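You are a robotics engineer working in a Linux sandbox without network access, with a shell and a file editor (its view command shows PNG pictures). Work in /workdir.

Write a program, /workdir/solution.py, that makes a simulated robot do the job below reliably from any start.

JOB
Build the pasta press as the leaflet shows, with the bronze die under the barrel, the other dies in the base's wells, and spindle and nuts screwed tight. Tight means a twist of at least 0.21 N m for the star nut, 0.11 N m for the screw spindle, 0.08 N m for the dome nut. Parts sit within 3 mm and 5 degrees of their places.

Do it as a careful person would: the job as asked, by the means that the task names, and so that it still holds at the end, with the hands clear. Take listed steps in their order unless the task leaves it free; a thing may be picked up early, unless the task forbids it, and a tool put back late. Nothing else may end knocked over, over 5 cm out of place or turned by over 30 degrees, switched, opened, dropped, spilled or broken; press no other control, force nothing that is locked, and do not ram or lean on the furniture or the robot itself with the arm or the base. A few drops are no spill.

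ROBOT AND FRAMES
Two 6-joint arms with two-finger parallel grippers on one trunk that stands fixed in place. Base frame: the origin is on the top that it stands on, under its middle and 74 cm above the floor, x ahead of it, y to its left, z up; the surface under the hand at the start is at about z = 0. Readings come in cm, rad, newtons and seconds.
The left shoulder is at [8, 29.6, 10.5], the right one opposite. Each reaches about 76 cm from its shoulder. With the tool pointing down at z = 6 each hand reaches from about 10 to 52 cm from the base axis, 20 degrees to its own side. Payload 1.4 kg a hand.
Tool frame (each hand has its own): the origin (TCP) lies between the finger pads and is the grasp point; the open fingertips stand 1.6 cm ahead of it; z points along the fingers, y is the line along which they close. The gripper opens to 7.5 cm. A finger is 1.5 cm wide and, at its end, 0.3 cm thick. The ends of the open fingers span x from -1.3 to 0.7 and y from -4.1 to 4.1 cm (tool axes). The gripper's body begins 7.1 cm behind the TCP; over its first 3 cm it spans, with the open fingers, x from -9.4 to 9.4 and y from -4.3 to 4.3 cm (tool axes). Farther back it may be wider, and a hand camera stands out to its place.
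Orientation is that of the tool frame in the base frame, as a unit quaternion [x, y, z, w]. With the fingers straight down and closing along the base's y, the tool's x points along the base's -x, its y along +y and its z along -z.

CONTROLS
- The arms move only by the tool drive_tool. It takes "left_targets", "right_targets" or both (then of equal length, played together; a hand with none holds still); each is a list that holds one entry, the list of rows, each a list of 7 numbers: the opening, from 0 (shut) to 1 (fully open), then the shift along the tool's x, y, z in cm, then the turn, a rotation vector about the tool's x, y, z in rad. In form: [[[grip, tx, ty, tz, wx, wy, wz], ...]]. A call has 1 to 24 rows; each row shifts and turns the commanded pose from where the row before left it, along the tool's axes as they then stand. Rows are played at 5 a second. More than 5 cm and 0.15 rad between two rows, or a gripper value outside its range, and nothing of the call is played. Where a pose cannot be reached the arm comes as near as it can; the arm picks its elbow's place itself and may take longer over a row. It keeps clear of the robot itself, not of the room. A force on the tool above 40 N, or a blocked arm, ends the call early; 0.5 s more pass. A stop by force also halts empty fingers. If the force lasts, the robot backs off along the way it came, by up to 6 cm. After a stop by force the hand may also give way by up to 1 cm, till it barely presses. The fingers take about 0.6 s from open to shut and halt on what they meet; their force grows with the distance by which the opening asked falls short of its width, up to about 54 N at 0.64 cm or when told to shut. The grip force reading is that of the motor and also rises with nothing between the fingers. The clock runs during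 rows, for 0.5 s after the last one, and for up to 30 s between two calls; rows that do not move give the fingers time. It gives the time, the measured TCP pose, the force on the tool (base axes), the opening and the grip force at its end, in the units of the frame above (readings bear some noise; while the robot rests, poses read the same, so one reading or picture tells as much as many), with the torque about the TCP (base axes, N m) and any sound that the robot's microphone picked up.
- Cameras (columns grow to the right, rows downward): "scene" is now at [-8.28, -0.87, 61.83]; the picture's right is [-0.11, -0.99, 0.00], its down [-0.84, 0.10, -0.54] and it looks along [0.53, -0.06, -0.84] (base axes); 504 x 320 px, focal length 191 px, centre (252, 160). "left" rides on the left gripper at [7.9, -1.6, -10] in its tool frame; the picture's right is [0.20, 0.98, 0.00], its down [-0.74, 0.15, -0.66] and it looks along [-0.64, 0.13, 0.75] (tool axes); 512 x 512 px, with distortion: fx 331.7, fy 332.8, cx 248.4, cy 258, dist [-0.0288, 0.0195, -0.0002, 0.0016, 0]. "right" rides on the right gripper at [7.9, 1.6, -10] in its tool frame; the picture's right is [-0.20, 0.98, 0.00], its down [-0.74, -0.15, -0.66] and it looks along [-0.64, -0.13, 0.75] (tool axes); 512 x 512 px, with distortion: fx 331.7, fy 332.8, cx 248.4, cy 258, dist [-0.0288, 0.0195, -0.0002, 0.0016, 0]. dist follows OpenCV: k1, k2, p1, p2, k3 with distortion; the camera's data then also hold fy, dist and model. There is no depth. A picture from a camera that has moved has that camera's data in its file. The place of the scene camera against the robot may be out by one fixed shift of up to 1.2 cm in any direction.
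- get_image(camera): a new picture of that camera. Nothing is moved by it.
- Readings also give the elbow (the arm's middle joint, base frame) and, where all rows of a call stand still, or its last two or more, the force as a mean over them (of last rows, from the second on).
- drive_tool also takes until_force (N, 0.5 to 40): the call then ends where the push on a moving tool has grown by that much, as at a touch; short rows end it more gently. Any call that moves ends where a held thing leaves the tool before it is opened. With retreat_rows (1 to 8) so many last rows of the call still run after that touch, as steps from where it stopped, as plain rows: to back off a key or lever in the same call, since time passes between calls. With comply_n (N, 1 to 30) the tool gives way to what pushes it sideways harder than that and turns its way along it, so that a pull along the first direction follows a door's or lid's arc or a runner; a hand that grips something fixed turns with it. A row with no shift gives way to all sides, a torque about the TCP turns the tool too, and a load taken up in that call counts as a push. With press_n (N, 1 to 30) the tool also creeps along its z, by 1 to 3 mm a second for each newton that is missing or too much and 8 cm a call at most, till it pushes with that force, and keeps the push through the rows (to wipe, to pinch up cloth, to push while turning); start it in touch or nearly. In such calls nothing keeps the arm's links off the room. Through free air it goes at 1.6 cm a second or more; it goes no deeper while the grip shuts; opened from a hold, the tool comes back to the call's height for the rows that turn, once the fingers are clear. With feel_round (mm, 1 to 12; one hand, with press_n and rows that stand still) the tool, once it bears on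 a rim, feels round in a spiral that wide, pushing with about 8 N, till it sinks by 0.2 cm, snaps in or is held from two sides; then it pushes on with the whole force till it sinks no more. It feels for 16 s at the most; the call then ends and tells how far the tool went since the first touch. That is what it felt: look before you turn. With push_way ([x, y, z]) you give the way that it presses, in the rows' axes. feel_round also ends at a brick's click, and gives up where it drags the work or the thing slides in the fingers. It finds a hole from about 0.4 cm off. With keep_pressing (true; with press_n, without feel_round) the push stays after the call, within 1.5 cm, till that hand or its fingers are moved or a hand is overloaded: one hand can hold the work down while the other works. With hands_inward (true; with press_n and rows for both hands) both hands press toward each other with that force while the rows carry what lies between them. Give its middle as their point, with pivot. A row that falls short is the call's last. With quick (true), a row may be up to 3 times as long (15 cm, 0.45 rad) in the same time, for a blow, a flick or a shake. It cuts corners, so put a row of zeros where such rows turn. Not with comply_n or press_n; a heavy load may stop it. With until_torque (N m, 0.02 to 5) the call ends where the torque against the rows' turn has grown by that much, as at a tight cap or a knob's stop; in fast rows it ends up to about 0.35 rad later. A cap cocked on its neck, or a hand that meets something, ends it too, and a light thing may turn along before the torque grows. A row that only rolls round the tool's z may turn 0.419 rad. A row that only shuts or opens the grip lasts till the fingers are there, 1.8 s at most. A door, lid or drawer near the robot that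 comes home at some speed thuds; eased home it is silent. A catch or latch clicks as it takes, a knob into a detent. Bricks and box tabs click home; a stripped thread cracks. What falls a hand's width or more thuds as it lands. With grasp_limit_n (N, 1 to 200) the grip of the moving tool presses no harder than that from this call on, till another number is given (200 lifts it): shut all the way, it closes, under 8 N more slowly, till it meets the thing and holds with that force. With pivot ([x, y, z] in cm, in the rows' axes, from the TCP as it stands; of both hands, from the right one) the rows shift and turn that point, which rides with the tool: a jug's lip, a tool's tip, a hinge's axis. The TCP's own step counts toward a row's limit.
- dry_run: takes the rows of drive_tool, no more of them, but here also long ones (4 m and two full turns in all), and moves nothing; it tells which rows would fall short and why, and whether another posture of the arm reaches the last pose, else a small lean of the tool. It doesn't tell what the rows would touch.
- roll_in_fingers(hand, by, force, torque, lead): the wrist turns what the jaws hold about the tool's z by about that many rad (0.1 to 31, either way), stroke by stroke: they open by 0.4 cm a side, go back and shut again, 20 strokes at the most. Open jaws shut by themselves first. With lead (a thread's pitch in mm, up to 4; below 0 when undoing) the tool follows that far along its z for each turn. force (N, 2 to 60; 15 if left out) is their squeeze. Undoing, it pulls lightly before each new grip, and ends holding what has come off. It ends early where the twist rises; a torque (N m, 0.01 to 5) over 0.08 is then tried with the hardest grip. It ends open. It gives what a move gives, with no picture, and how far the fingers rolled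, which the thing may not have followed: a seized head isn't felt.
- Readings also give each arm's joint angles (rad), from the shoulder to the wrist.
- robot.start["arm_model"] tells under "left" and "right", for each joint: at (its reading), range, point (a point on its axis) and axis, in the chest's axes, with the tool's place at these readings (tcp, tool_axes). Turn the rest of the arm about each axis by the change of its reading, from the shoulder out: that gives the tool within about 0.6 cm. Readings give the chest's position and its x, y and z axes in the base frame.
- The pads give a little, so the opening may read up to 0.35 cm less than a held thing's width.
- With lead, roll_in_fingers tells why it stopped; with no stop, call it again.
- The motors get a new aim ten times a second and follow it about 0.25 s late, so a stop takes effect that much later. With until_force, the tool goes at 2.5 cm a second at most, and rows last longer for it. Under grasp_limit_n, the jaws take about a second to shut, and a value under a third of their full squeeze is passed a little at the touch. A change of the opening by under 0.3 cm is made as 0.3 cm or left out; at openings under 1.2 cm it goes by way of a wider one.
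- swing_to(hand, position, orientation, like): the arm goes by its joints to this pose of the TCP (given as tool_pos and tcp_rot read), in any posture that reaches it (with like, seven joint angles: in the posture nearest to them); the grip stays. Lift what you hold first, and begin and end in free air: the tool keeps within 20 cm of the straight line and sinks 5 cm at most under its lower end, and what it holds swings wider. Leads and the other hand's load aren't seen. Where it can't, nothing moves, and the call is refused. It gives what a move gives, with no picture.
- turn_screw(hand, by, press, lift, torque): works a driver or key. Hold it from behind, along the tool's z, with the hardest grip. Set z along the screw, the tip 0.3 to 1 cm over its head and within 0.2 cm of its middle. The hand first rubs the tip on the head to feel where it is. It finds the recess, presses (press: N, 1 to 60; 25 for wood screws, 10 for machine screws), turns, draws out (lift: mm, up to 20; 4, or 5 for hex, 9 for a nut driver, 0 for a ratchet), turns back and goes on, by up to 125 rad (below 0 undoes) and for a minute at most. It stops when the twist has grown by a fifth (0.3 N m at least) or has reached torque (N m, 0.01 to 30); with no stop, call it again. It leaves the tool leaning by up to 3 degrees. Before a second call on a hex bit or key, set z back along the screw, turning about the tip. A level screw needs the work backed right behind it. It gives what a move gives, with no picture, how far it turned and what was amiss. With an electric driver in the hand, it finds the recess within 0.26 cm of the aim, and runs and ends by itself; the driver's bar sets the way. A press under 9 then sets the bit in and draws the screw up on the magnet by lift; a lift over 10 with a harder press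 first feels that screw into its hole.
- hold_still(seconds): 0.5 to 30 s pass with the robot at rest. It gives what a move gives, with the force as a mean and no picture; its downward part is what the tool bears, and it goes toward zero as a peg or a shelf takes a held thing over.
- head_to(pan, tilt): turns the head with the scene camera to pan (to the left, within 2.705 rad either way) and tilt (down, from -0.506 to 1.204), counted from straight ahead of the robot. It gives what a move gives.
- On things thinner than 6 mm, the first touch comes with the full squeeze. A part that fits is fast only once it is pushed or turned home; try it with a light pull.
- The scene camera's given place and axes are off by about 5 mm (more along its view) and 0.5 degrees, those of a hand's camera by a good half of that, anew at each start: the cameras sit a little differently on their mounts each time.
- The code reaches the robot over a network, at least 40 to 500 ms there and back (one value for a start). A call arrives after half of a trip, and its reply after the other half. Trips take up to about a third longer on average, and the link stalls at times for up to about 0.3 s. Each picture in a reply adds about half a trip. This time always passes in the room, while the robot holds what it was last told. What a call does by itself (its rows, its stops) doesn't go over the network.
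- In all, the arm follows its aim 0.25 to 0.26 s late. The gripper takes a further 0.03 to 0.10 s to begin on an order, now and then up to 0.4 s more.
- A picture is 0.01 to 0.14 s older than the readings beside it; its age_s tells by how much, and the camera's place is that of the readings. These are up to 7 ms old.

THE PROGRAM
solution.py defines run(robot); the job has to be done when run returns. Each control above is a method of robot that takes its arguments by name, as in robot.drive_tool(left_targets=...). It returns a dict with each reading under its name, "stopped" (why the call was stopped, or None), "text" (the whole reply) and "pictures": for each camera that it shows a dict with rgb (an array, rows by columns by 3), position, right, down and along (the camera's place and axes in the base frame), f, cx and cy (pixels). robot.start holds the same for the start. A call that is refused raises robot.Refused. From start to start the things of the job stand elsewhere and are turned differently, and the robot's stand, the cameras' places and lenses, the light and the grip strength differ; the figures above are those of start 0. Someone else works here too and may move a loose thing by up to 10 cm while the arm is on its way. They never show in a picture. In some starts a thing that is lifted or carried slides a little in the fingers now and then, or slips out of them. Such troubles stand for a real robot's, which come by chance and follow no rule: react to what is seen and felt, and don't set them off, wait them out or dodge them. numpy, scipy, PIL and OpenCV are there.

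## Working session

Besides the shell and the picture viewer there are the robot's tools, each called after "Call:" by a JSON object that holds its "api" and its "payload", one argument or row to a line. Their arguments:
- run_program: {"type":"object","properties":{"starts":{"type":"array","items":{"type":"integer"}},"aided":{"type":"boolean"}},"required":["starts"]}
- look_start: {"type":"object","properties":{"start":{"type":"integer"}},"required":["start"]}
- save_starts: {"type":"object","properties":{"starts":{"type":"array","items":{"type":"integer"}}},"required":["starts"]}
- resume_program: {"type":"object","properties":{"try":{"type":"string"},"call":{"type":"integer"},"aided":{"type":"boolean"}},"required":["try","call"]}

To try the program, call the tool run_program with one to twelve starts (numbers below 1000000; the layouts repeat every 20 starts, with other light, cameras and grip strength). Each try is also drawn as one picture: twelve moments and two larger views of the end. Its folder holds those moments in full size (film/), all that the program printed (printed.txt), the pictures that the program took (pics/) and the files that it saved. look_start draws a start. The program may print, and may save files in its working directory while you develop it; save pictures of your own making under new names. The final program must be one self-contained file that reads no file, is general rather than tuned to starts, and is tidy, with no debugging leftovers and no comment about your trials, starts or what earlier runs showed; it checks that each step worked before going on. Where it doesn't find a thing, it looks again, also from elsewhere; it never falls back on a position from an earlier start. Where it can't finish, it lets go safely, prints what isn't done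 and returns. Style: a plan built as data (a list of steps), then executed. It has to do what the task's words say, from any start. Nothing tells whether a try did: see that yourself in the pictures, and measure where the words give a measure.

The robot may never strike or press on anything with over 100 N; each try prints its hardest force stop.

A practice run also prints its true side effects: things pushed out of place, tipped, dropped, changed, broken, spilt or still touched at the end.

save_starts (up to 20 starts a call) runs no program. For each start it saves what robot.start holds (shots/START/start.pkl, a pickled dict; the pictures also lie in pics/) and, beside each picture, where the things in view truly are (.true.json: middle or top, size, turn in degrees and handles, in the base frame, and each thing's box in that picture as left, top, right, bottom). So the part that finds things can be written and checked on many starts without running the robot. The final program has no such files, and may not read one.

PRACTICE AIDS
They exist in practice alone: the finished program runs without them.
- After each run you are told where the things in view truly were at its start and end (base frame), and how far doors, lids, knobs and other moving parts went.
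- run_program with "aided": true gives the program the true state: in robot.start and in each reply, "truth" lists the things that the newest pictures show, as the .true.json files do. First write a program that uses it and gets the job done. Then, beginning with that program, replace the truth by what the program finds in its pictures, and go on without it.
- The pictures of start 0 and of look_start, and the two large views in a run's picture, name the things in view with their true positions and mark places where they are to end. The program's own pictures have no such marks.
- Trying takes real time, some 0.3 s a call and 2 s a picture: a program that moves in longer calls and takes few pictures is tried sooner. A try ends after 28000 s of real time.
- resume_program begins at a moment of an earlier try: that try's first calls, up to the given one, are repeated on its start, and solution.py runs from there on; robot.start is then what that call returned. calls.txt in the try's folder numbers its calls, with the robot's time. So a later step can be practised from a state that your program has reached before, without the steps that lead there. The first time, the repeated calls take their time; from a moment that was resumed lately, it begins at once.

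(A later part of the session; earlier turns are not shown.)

```bash
cd /workdir; grep -v "look\|approach" runs/022_start101/log.txt | cut -c1-300
```

```text
 523 1096.6 miss [0.0 0.2 0.5 mm -0.0 -0.2 -0.2 deg] sd [0.3 0.2 0.2 mm 0.3 0.3 0.4 deg]
 524 1100.1 in 0.28
 526 1100.1 seen [0.3 0.1 2.8 mm 0.1 -0.6 -0.3 deg]
 526 1100.1 truth [([34.3, 4.0, 21.9], [20.9, 22.9], -117.0, 0)]
 527 1105.0 False
 529 1105.0 truth [([34.3, 4.0, 21.9], [20.9, 22.9], -174.0, 0)] 0.76
 532 1108.2 truth [([34.3, 4.0, 21.9], [20.9, 22.9], -174.0, 0)] 0.76
 534 1116.8    travel right [-0.4 1.0 -0.6 mm -0.3 -0.2 -0.4 deg]
 534 1116.8 left 40.00 110.00
 536 1126.4    travel left [-0.8 0.7 -1.1 mm 0.2 -0.0 0.1 deg]
 538 1129.0 STOPPED stopped in row 4 (left hand): the torque grew by the amount asked; the commanded pose is now the measured one
 539 1129.0     0.72 0.76 [([34.3, 4.0, 21.9], [20.9, 22.9], -176.0, 0)]
 539 1129.0 stroke 0 True [-6.3 -5.9 3.3 mm -64.9 -0.3 -77.6 deg] [-3.0, 5.5, -3.6] [-0.05, -0.39, -0.06] 2.77 ['stopped in row 4 (left hand): the torque grew by the amount asked; the commanded pose is now the measured one']
 539 1129.0 SAVED (<press.Thing object at 0x7ff29ff7d940>, Stroke(arm=<press.Arm object at 0x7ff29ff7d7f0>, hold=array([[-0.66, -0.5 ,  0.56, -0.5 ],
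       [-0.38,  0.87,  0.32, -0.29],
       [-0.64,  0.  , -0.77,  2.17],
       [ 0.  ,  0.  ,  0.  ,  1.  ]]), start=np.float64(5.934119456780721), size=np.float64(1.9198621771937625)))
 541 1134.2 more 0.33 -15.84 [0.24, 0.05, 0.1] 2.77 [] [([34.3, 4.0, 21.9], [20.9, 22.9], 168.0, 0)]
 543 1137.9 more 0.33 -16.87 [0.15, 0.12, 0.1] 2.77 [] [([34.3, 4.0, 21.9], [20.9, 22.9], 151.0, 0)]
 545 1141.6 more 0.50 -16.92 [-0.06, -0.05, 0.09] 2.75 [] [([34.3, 4.0, 21.9], [20.9, 22.9], 134.0, 0)]
 547 1145.3 more 0.70 -17.58 [-0.33, -0.3, 0.11] 2.75 [] [([34.3, 4.0, 21.9], [20.9, 22.9], 117.0, 0)]
 549 1149.1 more 1.00 -16.47 [0.16, 0.13, 0.11] 2.75 [] [([34.3, 4.0, 21.9], [20.9, 22.9], 100.0, 0)]
 551 1152.8 more 1.40 -17.43 [0.05, -0.01, 0.07] 2.75 [] [([34.3, 4.0, 21.9], [20.9, 22.9], 83.0, 0)]
 551 1152.8 Traceback (most recent call last):
  File "/workdir/dev/exp_nut.py", line 27, in run
    try: arm.follow([arm.solve(nudge(T,np.array([0,0,0,0,0,-a]),c)) for a in np.arange(1,13)*0.025],until_torque=lim)
         ~~~~~~~~~~^^^^^^^^^^^^^^^^^^^^^^^^^^^^^^^^^^^^^^^^^^^^^^^^^^^^^^^^^^^^^^^^^^^^^^^^^^^^^^^^^^^^^^^^^^^^^^^^^^
  File "/workdir/dev/press.py", line 918, in follow
    self.heading = np.clip(self.heading + (q - self.goal) / 0.001, -1, 1)
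                                           ~~^~~~~~~~~~~
TypeError: unsupported operand type(s) for -: 'NoneType' and 'float'
```

```bash
cd /workdir && ls -la . src dev tmp runs && wc -l src/*
```

```text
.:
total 52
drwxr-xr-x  9 agent agent 4096 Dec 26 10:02 .
drwxr-xr-x 22 root  root  4096 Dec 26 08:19 ..
-rw-r--r--  1 agent agent  429 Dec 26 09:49 build.py
drwxr-xr-x  4 agent agent 4096 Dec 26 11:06 dev
drwxr-xr-x  2 agent agent 4096 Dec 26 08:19 pics
drwxr-xr-x 43 agent agent 4096 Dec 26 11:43 runs
drwxr-xr-x 22 agent agent 4096 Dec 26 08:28 shots
-rw-r--r--  1 agent agent   69 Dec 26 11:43 solution.py
drwxr-xr-x  2 agent agent 4096 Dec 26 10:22 src
drwxr-xr-x  3 agent agent 4096 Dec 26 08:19 start0
drwxr-xr-x  3 agent agent 4096 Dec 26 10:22 tmp

dev:
total 184
drwxr-xr-x 4 agent agent  4096 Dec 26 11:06 .
drwxr-xr-x 9 agent agent  4096 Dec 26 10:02 ..
drwxr-xr-x 2 agent agent  4096 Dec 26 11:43 __pycache__
-rw-r--r-- 1 agent agent  2965 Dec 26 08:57 body.py
-rw-r--r-- 1 agent agent  1674 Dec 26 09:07 bundle.py
-rw-r--r-- 1 agent agent    32 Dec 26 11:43 cfg.json
-rw-r--r-- 1 agent agent  1566 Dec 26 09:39 collect.py
-rw-r--r-- 1 agent agent   793 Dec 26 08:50 draw.py
-rw-r--r-- 1 agent agent  2826 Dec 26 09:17 exp_calib.py
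-rw-r--r-- 1 agent agent  1254 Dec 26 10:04 exp_fine.py
-rw-r--r-- 1 agent agent  1083 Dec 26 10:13 exp_lag.py
-rw-r--r-- 1 agent agent  2272 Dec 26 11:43 exp_nut.py
-rw-r--r-- 1 agent agent  1466 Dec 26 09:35 fake.py
-rw-r--r-- 1 agent agent   651 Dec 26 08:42 harness.py
-rw-r--r-- 1 agent agent  2323 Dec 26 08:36 kin.py
-rw-r--r-- 1 agent agent   769 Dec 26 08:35 kin0.py
drwxr-xr-x 2 agent agent  4096 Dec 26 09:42 layouts
-rw-r--r-- 1 agent agent 77526 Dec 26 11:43 press.py
-rw-r--r-- 1 agent agent  3242 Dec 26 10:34 rig.py
-rw-r--r-- 1 agent agent   598 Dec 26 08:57 shapes0.py
-rw-r--r-- 1 agent agent  3432 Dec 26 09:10 shapes1.py
-rw-r--r-- 1 agent agent   705 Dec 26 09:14 shapes2.py
-rw-r--r-- 1 agent agent  1171 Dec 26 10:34 steps.py
-rw-r--r-- 1 agent agent  2202 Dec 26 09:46 truth.py
-rw-r--r-- 1 agent agent 12401 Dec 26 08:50 vis.py

runs:
total 172
drwxr-xr-x 43 agent agent 4096 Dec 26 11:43 .
drwxr-xr-x  9 agent agent 4096 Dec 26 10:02 ..
drwxr-xr-x  3 agent agent 4096 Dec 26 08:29 002_start1
drwxr-xr-x  4 agent agent 4096 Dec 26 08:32 003_start1
drwxr-xr-x  4 agent agent 4096 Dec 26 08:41 004_start1
drwxr-xr-x  4 agent agent 4096 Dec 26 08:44 005_start1
drwxr-xr-x  4 agent agent 4096 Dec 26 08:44 005_start21
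drwxr-xr-x  4 agent agent 4096 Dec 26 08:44 005_start41
drwxr-xr-x  4 agent agent 4096 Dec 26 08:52 006_start41
drwxr-xr-x  4 agent agent 4096 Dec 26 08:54 007_start41
drwxr-xr-x  4 agent agent 4096 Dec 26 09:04 008_start1
drwxr-xr-x  4 agent agent 4096 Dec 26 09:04 008_start13
drwxr-xr-x  4 agent agent 4096 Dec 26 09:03 008_start21
drwxr-xr-x  4 agent agent 4096 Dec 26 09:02 008_start40
drwxr-xr-x  4 agent agent 4096 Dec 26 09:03 008_start6
drwxr-xr-x  4 agent agent 4096 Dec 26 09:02 008_start9
drwxr-xr-x  4 agent agent 4096 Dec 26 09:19 009_start21
drwxr-xr-x  4 agent agent 4096 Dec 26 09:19 009_start6
drwxr-xr-x  4 agent agent 4096 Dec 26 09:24 010_start21
drwxr-xr-x  4 agent agent 4096 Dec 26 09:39 011_start100
drwxr-xr-x  4 agent agent 4096 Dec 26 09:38 011_start101
drwxr-xr-x  4 agent agent 4096 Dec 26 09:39 011_start102
drwxr-xr-x  4 agent agent 4096 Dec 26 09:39 011_start103
drwxr-xr-x  4 agent agent 4096 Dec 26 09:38 011_start104
drwxr-xr-x  4 agent agent 4096 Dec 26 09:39 011_start105
drwxr-xr-x  4 agent agent 4096 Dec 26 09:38 011_start106
drwxr-xr-x  4 agent agent 4096 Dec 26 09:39 011_start107
drwxr-xr-x  4 agent agent 4096 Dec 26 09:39 011_start108
drwxr-xr-x  4 agent agent 4096 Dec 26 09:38 011_start109
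drwxr-xr-x  4 agent agent 4096 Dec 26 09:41 012_start100
drwxr-xr-x  6 agent agent 4096 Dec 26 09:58 013_start101
drwxr-xr-x  6 agent agent 4096 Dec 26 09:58 013_start121
drwxr-xr-x  4 agent agent 4096 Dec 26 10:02 014_start101
drwxr-xr-x  4 agent agent 4096 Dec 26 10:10 015_start101
drwxr-xr-x  5 agent agent 4096 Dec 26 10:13 016_start101
drwxr-xr-x  4 agent agent 4096 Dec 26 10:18 017_start101
drwxr-xr-x  4 agent agent 4096 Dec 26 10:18 017_start102
drwxr-xr-x  4 agent agent 4096 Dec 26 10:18 017_start104
drwxr-xr-x  3 agent agent 4096 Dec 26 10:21 018_start101
drwxr-xr-x  6 agent agent 4096 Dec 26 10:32 019_start101
drwxr-xr-x  6 agent agent 4096 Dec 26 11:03 020_start101
drwxr-xr-x  6 agent agent 4096 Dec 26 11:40 021_start101
drwxr-xr-x  6 agent agent 4096 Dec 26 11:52 022_start101

src:
total 100
drwxr-xr-x 2 agent agent  4096 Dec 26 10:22 .
drwxr-xr-x 9 agent agent  4096 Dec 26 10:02 ..
-rw-r--r-- 1 agent agent  7600 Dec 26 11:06 10_geometry.py
-rw-r--r-- 1 agent agent  4691 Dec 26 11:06 20_parts.py
-rw-r--r-- 1 agent agent  1883 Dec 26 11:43 25_plan.py
-rw-r--r-- 1 agent agent 11562 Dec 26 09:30 30_vision.py
-rw-r--r-- 1 agent agent  3466 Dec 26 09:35 40_belief.py
-rw-r--r-- 1 agent agent 18220 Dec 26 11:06 50_arm.py
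-rw-r--r-- 1 agent agent 12384 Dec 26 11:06 60_world.py
-rw-r--r-- 1 agent agent  6528 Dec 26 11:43 70_planner.py
-rw-r--r-- 1 agent agent 11192 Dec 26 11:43 80_job.py

tmp:
total 8952
drwxr-xr-x 3 agent agent    4096 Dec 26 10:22 .
drwxr-xr-x 9 agent agent    4096 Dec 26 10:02 ..
-rw-r--r-- 1 agent agent 1517624 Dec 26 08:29 a.png
-rw-r--r-- 1 agent agent     683 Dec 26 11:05 a.py
-rw-r--r-- 1 agent agent    1307 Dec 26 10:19 b.py
-rw-r--r-- 1 agent agent  129187 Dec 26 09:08 best.pkl
-rw-r--r-- 1 agent agent     411 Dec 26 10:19 c.py
-rw-r--r-- 1 agent agent  138286 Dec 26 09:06 cal1.pkl
-rw-r--r-- 1 agent agent     885 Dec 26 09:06 cal1.py
-rw-r--r-- 1 agent agent    1046 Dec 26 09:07 cal2.py
-rw-r--r-- 1 agent agent    3092 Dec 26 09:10 cal3.py
-rw-r--r-- 1 agent agent    3673 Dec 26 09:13 cal4.py
-rw-r--r-- 1 agent agent    1526 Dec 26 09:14 cal5.py
-rw-r--r-- 1 agent agent  171961 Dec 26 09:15 cal5_0.pkl
-rw-r--r-- 1 agent agent  171864 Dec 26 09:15 cal5_1.pkl
-rw-r--r-- 1 agent agent  409337 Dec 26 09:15 cal6.pkl
-rw-r--r-- 1 agent agent     929 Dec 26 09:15 cal6.py
-rw-r--r-- 1 agent agent    3194 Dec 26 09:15 cal7.py
-rw-r--r-- 1 agent agent    1291 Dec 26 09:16 cal8.py
-rw-r--r-- 1 agent agent    1368 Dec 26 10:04 calls.py
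-rw-r--r-- 1 agent agent    4457 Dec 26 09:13 camtool.pkl
-rw-r--r-- 1 agent agent     668 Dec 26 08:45 crop.py
-rw-r--r-- 1 agent agent 2152590 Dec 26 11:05 m0.png
-rw-r--r-- 1 agent agent 4341949 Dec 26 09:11 m1.png
-rw-r--r-- 1 agent agent     669 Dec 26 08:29 montage.py
-rw-r--r-- 1 agent agent    1516 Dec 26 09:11 o1.txt
-rw-r--r-- 1 agent agent    1521 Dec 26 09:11 o2.txt
-rw-r--r-- 1 agent agent     318 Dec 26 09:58 ov.py
-rw-r--r-- 1 agent agent     138 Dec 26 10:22 p1.py
-rw-r--r-- 1 agent agent    1068 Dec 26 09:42 plan.py
-rw-r--r-- 1 agent agent    1113 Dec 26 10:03 plot.py
-rw-r--r-- 1 agent agent     632 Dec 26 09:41 show.py
-rw-r--r-- 1 agent agent     831 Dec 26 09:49 t.py
-rw-r--r-- 1 agent agent     860 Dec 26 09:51 t2.py
drwxr-xr-x 4 agent agent    4096 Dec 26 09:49 w
-rw-r--r-- 1 agent agent    1498 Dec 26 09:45 why.py
-rw-r--r-- 1 agent agent     415 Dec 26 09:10 x.pkl
  218 src/10_geometry.py
   86 src/20_parts.py
   41 src/25_plan.py
  224 src/30_vision.py
   93 src/40_belief.py
  349 src/50_arm.py
  249 src/60_world.py
  125 src/70_planner.py
  237 src/80_job.py
 1622 total
```

```bash
cd /workdir && cat src/10_geometry.py src/20_parts.py src/25_plan.py
```

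```text
"""Builds the pasta press of the leaflet with two arms and their cameras.

Every part is a model of simple solids whose edges are fitted to the pictures.
One Kalman filter holds the places of the parts and the errors of arms and
cameras. PLAN lists the leaflet's steps; Job carries them out and checks each.
Lengths are in cm and angles in rad, save where a name or text says degrees.
"""
from collections import namedtuple
from dataclasses import dataclass
from functools import cached_property

import cv2
import numpy as np
from scipy.sparse.csgraph import dijkstra
from scipy.spatial import ConvexHull
from scipy.spatial.distance import cdist
from scipy.spatial.transform import Rotation


class Trouble(Exception):
    """Something did not go as it should."""


class Blocked(Trouble):
    """There is no free way for an arm."""


class Halted(Trouble):
    """The robot ended a move early."""


log = print  # DEBUG


# ---------------------------------------------------------------- poses

def rx(angle):
    c, s = np.cos(angle), np.sin(angle)
    return np.array([[1, 0, 0], [0, c, -s], [0, s, c]])


def ry(angle):
    c, s = np.cos(angle), np.sin(angle)
    return np.array([[c, 0, s], [0, 1, 0], [-s, 0, c]])


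def rz(angle):
    c, s = np.cos(angle), np.sin(angle)
    return np.array([[c, -s, 0], [s, c, 0], [0, 0, 1]])


def pose(rotation, point):
    T = np.eye(4)
    T[:3, :3], T[:3, 3] = rotation, point
    return T


def shift(x=0.0, y=0.0, z=0.0):
    return pose(np.eye(3), (x, y, z))


def upright(x=0.0, y=0.0, z=0.0, yaw=0.0):
    return pose(rz(yaw), (x, y, z))


def yaw_of(T):
    return np.arctan2(T[1, 0] - T[0, 1], T[0, 0] + T[1, 1])


def inv(T):
    return pose(T[:3, :3].T, -T[:3, :3].T @ T[:3, 3])


def apply(T, points):
    return np.asarray(points) @ T[:3, :3].T + T[:3, 3]


def norm(vectors):
    return np.sqrt(np.einsum('...i,...i', vectors, vectors))


def skew(vectors):
    """The matrices that take the cross product with these vectors."""
    return np.cross(np.eye(3), np.asarray(vectors)[..., None, :])


def nudge(T, move, pivot):
    """T after a shift and a turn about pivot, both along the world's axes."""
    turn = Rotation.from_rotvec(move[3:]).as_matrix()
    return pose(turn @ T[:3, :3], turn @ (T[:3, 3] - pivot) + pivot + move[:3])


def twist(T):
    """The shift and the rotation vector of a pose."""
    return np.concatenate([T[:3, 3], Rotation.from_matrix(T[:3, :3]).as_rotvec()])


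def lever(T, point):
    """Turns a small move along the axes of T into the move of a point that rides with T."""
    J = np.kron(np.eye(2), T[:3, :3])
    J[:3, 3:] = -skew(point - T[:3, 3]) @ T[:3, :3]
    return J


DOWN = np.diag([-1.0, 1.0, -1.0])


def aim(point, azimuth, tilt):
    """A tool pose whose fingers close on the level and lean forward from straight down (degrees)."""
    return pose(rz(np.radians(azimuth)) @ ry(-np.radians(tilt)) @ DOWN, point)


# ---------------------------------------------------------------- solids

# Upright solids. A box has half-sides a and b; the round forms have an outer
# radius a and an inner radius b. A mark is only a circle drawn on a top face.
Solid = namedtuple('Solid', 'form x y a b z0 z1')


def box(a, b, z0, z1, x=0.0, y=0.0):
    return Solid('box', x, y, a, b, z0, z1)


def tube(radius, z0, z1, bore=0.0, x=0.0, y=0.0, form='tube'):
    return Solid(form, x, y, radius, bore, z0, z1)


def mark(radius, z, x=0.0, y=0.0):
    return Solid('mark', x, y, radius, 0.0, z, z)


def distance(solid, points):
    """Signed distance of points from a solid."""
    x, y, z = points[..., 0] - solid.x, points[..., 1] - solid.y, points[..., 2]
    if solid.form == 'box':
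        x, y = np.abs(x) - solid.a, np.abs(y) - solid.b
        side = np.hypot(np.maximum(x, 0), np.maximum(y, 0)) + np.minimum(np.maximum(x, y), 0)
    else:
        r = np.hypot(x, y)
        side = np.maximum(r - solid.a, solid.b - r) if solid.b else r - solid.a
    end = np.maximum(solid.z0 - z, z - solid.z1)
    return np.hypot(np.maximum(side, 0), np.maximum(end, 0)) + np.minimum(np.maximum(side, end), 0)


class Obstacles:
    """Many upright solids, each given with a pose, whose distances are reckoned at one go."""

    def __init__(self, placed):
        rows = []
        for T, s in placed:
            x, y, z = apply(T, [s.x, s.y, 0])
            sides = (s.a, s.b, 0, -np.inf) if s.form == 'box' else (0, 0, s.a, s.b or -np.inf)
            rows.append((x, y, np.cos(yaw_of(T)), np.sin(yaw_of(T)), *sides, z + s.z0, z + s.z1))
        self.table = np.array(rows, np.float32).T[:, :, None]

    def gaps(self, balls, which=slice(None)):
        """The distance of each solid (rows) from each ball (columns: x, y, z and radius)."""
        x, y, cos, sin, a, b, radius, bore, z0, z1 = self.table[:, which]
        u, v, z, margin = balls.T.astype(np.float32)
        u, v = np.abs(cos * (u - x) + sin * (v - y)) - a, np.abs(cos * (v - y) - sin * (u - x)) - b
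        out = np.sqrt(np.maximum(u, 0) ** 2 + np.maximum(v, 0) ** 2)
        side = np.maximum(out - radius + np.minimum(np.maximum(u, v), 0), bore - out)
        end = np.maximum(z0 - z, z - z1)
        inside = np.minimum(np.maximum(side, end), 0)
        return np.sqrt(np.maximum(side, 0) ** 2 + np.maximum(end, 0) ** 2) + inside - margin


def hides(solid, points, eye, shrink=0.02):
    """Which points a solid hides from an eye."""
    way = eye - points
    way[np.abs(way) < 1e-9] = 1e-9
    start = points - [solid.x, solid.y, 0]

    def slab(axis, low, high):
        s, t = (low - start[:, axis]) / way[:, axis], (high - start[:, axis]) / way[:, axis]
        return np.minimum(s, t), np.maximum(s, t)

    def cylinder(radius):
        a, b = (way[:, :2] ** 2).sum(1), (start[:, :2] * way[:, :2]).sum(1)
        root = np.sqrt(np.maximum(b * b - a * ((start[:, :2] ** 2).sum(1) - radius ** 2), 0))
        return (-b - root) / a, (-b + root) / a

    a, b = solid.a - shrink, solid.b - shrink
    enter, leave = slab(2, solid.z0 + shrink, solid.z1 - shrink)
    for s, t in [(0, 1)] + ([slab(0, -a, a), slab(1, -b, b)] if solid.form == 'box' else [cylinder(a)]):
        enter, leave = np.maximum(enter, s), np.minimum(leave, t)
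    if solid.form == 'box' or not solid.b:
        return enter < leave
    s, t = cylinder(solid.b + shrink)
    return (enter < leave) & ((s > enter) | (t < leave))


def lattice(corners, step):
    """Points over the faces of a block, given by its corners as a 2 x 2 x 2 x 3 array."""
    counts = [int(np.ceil(norm(np.diff(corners, axis=k)).max() / step)) + 1 for k in range(3)]
    grid = np.stack(np.meshgrid(*[np.linspace(0, 1, n) for n in counts]), -1).reshape(-1, 3)
    grid = grid[((grid == 0) | (grid == 1)).any(1)]
    weights = np.stack([1 - grid, grid], 2)
    return np.einsum('ni,nj,nk,ijkc->nc', weights[:, 0], weights[:, 1], weights[:, 2], corners)


def ring(count):
    """Unit vectors evenly round the z axis."""
    angles = np.arange(count) * 2 * np.pi / count
    return np.column_stack([np.cos(angles), np.sin(angles), 0 * angles])


def skin(shape):
    """Points about a centimetre apart over the sides of a shape."""
    points = []
    for s in shape:
        if s.form == 'box':
            corners = [[[[s.x + a, s.y + b, z] for a in (-s.a, s.a)] for b in (-s.b, s.b)] for z in (s.z0, s.z1)]
            points.append(lattice(np.array(corners), 1.5))
        elif s.form != 'mark':
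            for z in np.linspace(s.z0, s.z1, 2 + int((s.z1 - s.z0) / 1.5)):
                points.append(ring(4 + int(4 * s.a)) * s.a + [s.x, s.y, z])
    return np.concatenate(points)


# ---------------------------------------------------------------- the parts

@dataclass(frozen=True, eq=False)
class Kind:
    """A kind of thing. Its frame lies in the middle of its underside."""
    shape: tuple
    fold: int = 0       # how often it repeats in a full turn; 0 if it is round
    colour: str = ''
    width: float = 0.0  # between the fingers
    tips: float = 0.0   # height of the fingertips over its underside, when it is held
    tilts: tuple = ()   # of the tool, in degrees, the best first
    grips: tuple = ((0.0, 0.0, 0.0),)  # x, y and the tool's azimuth in degrees

    @cached_property
    def skin(self):
        return skin(self.shape)

    @cached_property
    def height(self):
        return max(s.z1 for s in self.shape)

    @cached_property
    def radius(self):
        return max(np.hypot(abs(s.x) + s.a, abs(s.y) + s.b) if s.form == 'box' else np.hypot(s.x, s.y) + s.a
                   for s in self.shape)


BOTH = (1, -1)
ROD, ROD_TOP = 6.2, 21.6
WELL_X, WELL_Y = -7.5, 3.6
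DIE = (tube(2.38, 0, 1.33),)


def ears(height):
    """The two rounded ends that go over the rods."""
    return tuple(solid for s in BOTH for solid in (tube(1.5, 0, height, y=s * ROD), mark(0.46, height, y=s * ROD)))


KINDS = {
    # The base's frame lies between its rods, with x toward its back.
    'base': Kind((box(7.7, 8.45, 0.35, 1.78, x=-3.0),)
                 + tuple(tube(0.4, 1.78, ROD_TOP - 0.15, y=s * ROD) for s in BOTH)
                 + tuple(tube(2.88, 1.78, 2.2, 2.52, WELL_X, s * WELL_Y) for s in BOTH), 1, 'red'),
    # The rack's frame lies in the middle of its row of pillars.
    'rack': Kind((box(5.7, 10.75, 0.05, 0.8, x=-3.5), tube(1.5, 0.8, 3.8, x=-6.5, y=-5.5),
                  box(1.75, 0.5, 0.8, 1.6, -6.2, 8.25), box(1.75, 0.5, 0.8, 1.6, -6.2, 2.75)), 1, 'wood'),
    'white die': Kind(DIE, 0, 'white', 4.8, 0.4, (20, 30, 10, 40, 0)),
    'steel die': Kind(DIE, 0, 'steel', 4.8, 0.4, (20, 30, 10, 40, 0)),
    'bronze die': Kind(DIE, 0, 'bronze', 4.8, 0.6, (30, 40, 20, 45, 10, 0)),
    'short pillar': Kind((tube(1.0, 0, 5.5, 0.44),), 0, 'steel', 2.0, 3.8, (62, 60, 58, 35, 20, 5)),
    'long pillar': Kind((tube(1.0, 0, 9.5, 0.44),), 0, 'steel', 2.0, 5.2, (55, 60, 50, 40, 30)),
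    # The plate is pinched by the wall of its ring, so that the hand stays in front of the rods.
    'die plate': Kind((tube(3.56, 0, 1.4, 2.47), tube(2.5, 0, 0.85, 2.0))
                      + tuple(box(1.5, 1.6, 0, 1.4, y=s * 4.6) for s in BOTH) + ears(1.4),
                      2, 'red', 1.56, 0.25, (45, 40, 47, 30, 15, 0),
                      tuple((-2.78 * np.sin(np.radians(a)), s * 2.78 * np.cos(np.radians(a)), s * a)
                            for a in (40, 48) for s in BOTH)),
    'barrel': Kind((tube(2.82, 0, 6.2, 2.5),), 0, 'brass', 5.7, 3.2, (45, 50, 55, 35, 20)),
    'piston': Kind((tube(2.38, 0, 1.9), tube(0.85, 1.9, 5.0)), 0, 'white', 1.7, 3.5, (30, 35, 25, 40)),
    'crosshead': Kind((tube(1.97, 0, 1.6), tube(1.48, 1.6, 2.1, 0.76), box(1.5, ROD, 0, 1.6)) + ears(1.6),
                      2, 'red', 3.9, 0.35, (42, 47, 35, 20, 10, 0),
                      ((0.0, 0.0, 90.0), (0.0, 0.0, 78.0), (0.0, 0.0, 102.0), (0.0, -4.0, 90.0), (0.0, 4.0, 90.0))),
    'washer': Kind((tube(1.17, 0, 0.4, 0.46),), 0, 'brass', 2.4, -0.35, (35, 40, 30, 45)),
    'star nut': Kind((tube(0.92, 0, 0.66), tube(1.33, 0.66, 2.0, 0.43))
                     + tuple(tube(0.53, 0.66, 2.0, x=x, y=y) for y, x, _ in 1.13 * ring(6)),
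                     6, 'black', 2.9, 0.55, (35, 40, 30, 45, 20, 10, 0), ((0.0, 0.0, 30.0),)),
    'spindle': Kind((tube(0.6, 0, 5.55), tube(1.6, 5.55, 8.4), tube(0.48, 8.4, 10.65), tube(0.3, 10.65, 11.9)),
                    0, 'steel', 3.2, 5.7, (50, 55, 45, 60)),
    'wheel': Kind((tube(4.5, 0, 0.95, 3.48, form='torus'), tube(1.2, 0, 2.4, 0.5)),
                  0, 'black', 2.4, 1.1, (47, 44, 50, 35, 20, 10)),
    'dome nut': Kind((tube(1.26, 0, 1.1), tube(1.15, 1.1, 2.05, form='dome')),
                     0, 'brass', 2.5, 0.25, (45, 42, 35, 20, 10)),
    'leaflet': Kind((box(0.2, 21.3, 0, 28.0),), 1),
}

# What stands on the rack: kind and place.
RACK = (('long pillar', 0, 8.25, 0.8), ('short pillar', 0, 2.75, 0.8),
        ('long pillar', 0, -2.75, 0.8), ('short pillar', 0, -8.25, 0.8),
        ('washer', -6.2, 8.25, 1.6), ('washer', -6.2, 2.75, 1.6), ('spindle', -6.5, -5.5, 0.8))

# The robot's own fixed parts: the camera's mast and the feet of the arms.
STAND = (tube(5.2, 0, 1.5), tube(2.5, 0, 70)) + tuple(
    solid for s in BOTH for solid in (box(3.7, 10.1, 0, 0.6, 6, s * 30), box(3.7, 3.7, 0, 7, 6, s * 30),
                                      tube(4.8, 7, 14, x=6, y=s * 30)))


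# ---------------------------------------------------------------- the leaflet

@dataclass(frozen=True)
class Step:
    part: str
    onto: str           # the thing in whose frame the seat is given
    seat: tuple
    entry: float        # how far above its seat the part meets what guides it
    short: float = 0.0  # how far above its seat it is let go
    bite: float = 0.0   # how far above its seat its thread takes
    pitch: float = 0.0  # of that thread
    tight: float = 0.0  # the twist that it is to have, N m

    @property
    def heights(self):
        """Heights above the seat at which the hand has to be free."""
        return np.linspace(self.short, self.entry + 1.5, 2 + int(self.entry / 3))


PLAN = [
    Step('white die', 'base', (WELL_X, WELL_Y, 1.8), 0.4, short=0.35),
    Step('steel die', 'base', (WELL_X, -WELL_Y, 1.8), 0.4, short=0.35),
    Step('short pillar', 'base', (0, -ROD, 1.8), 19.8),
    Step('short pillar', 'base', (0, ROD, 1.8), 19.8),
    Step('die plate', 'base', (0, 0, 7.3), 14.3),
    Step('bronze die', 'die plate', (0, 0, 0.85), 0.55, short=0.2),
    Step('barrel', 'base', (0, 0, 8.7), 0.85),
    Step('piston', 'barrel', (0, 0, 0.85), 5.35, short=0.4),
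    Step('long pillar', 'base', (0, -ROD, 8.7), 12.9),
    Step('long pillar', 'base', (0, ROD, 8.7), 12.9),
    Step('crosshead', 'base', (0, 0, 18.2), 3.4),
    Step('washer', 'base', (0, -ROD, 19.8), 1.8, short=0.6),
    Step('washer', 'base', (0, ROD, 19.8), 1.8, short=0.6),
    Step('star nut', 'base', (0, -ROD, 20.2), 1.4, bite=0.7, pitch=0.125, tight=0.21),
    Step('star nut', 'base', (0, ROD, 20.2), 1.4, bite=0.7, pitch=0.125, tight=0.21),
    Step('spindle', 'crosshead', (0, 0, -3.45), 5.55, bite=2.0, pitch=0.3, tight=0.11),
    Step('wheel', 'spindle', (0, 0, 8.4), 3.5),
    Step('dome nut', 'spindle', (0, 0, 10.8), 1.1, bite=0.5, pitch=0.1, tight=0.08),
]
```

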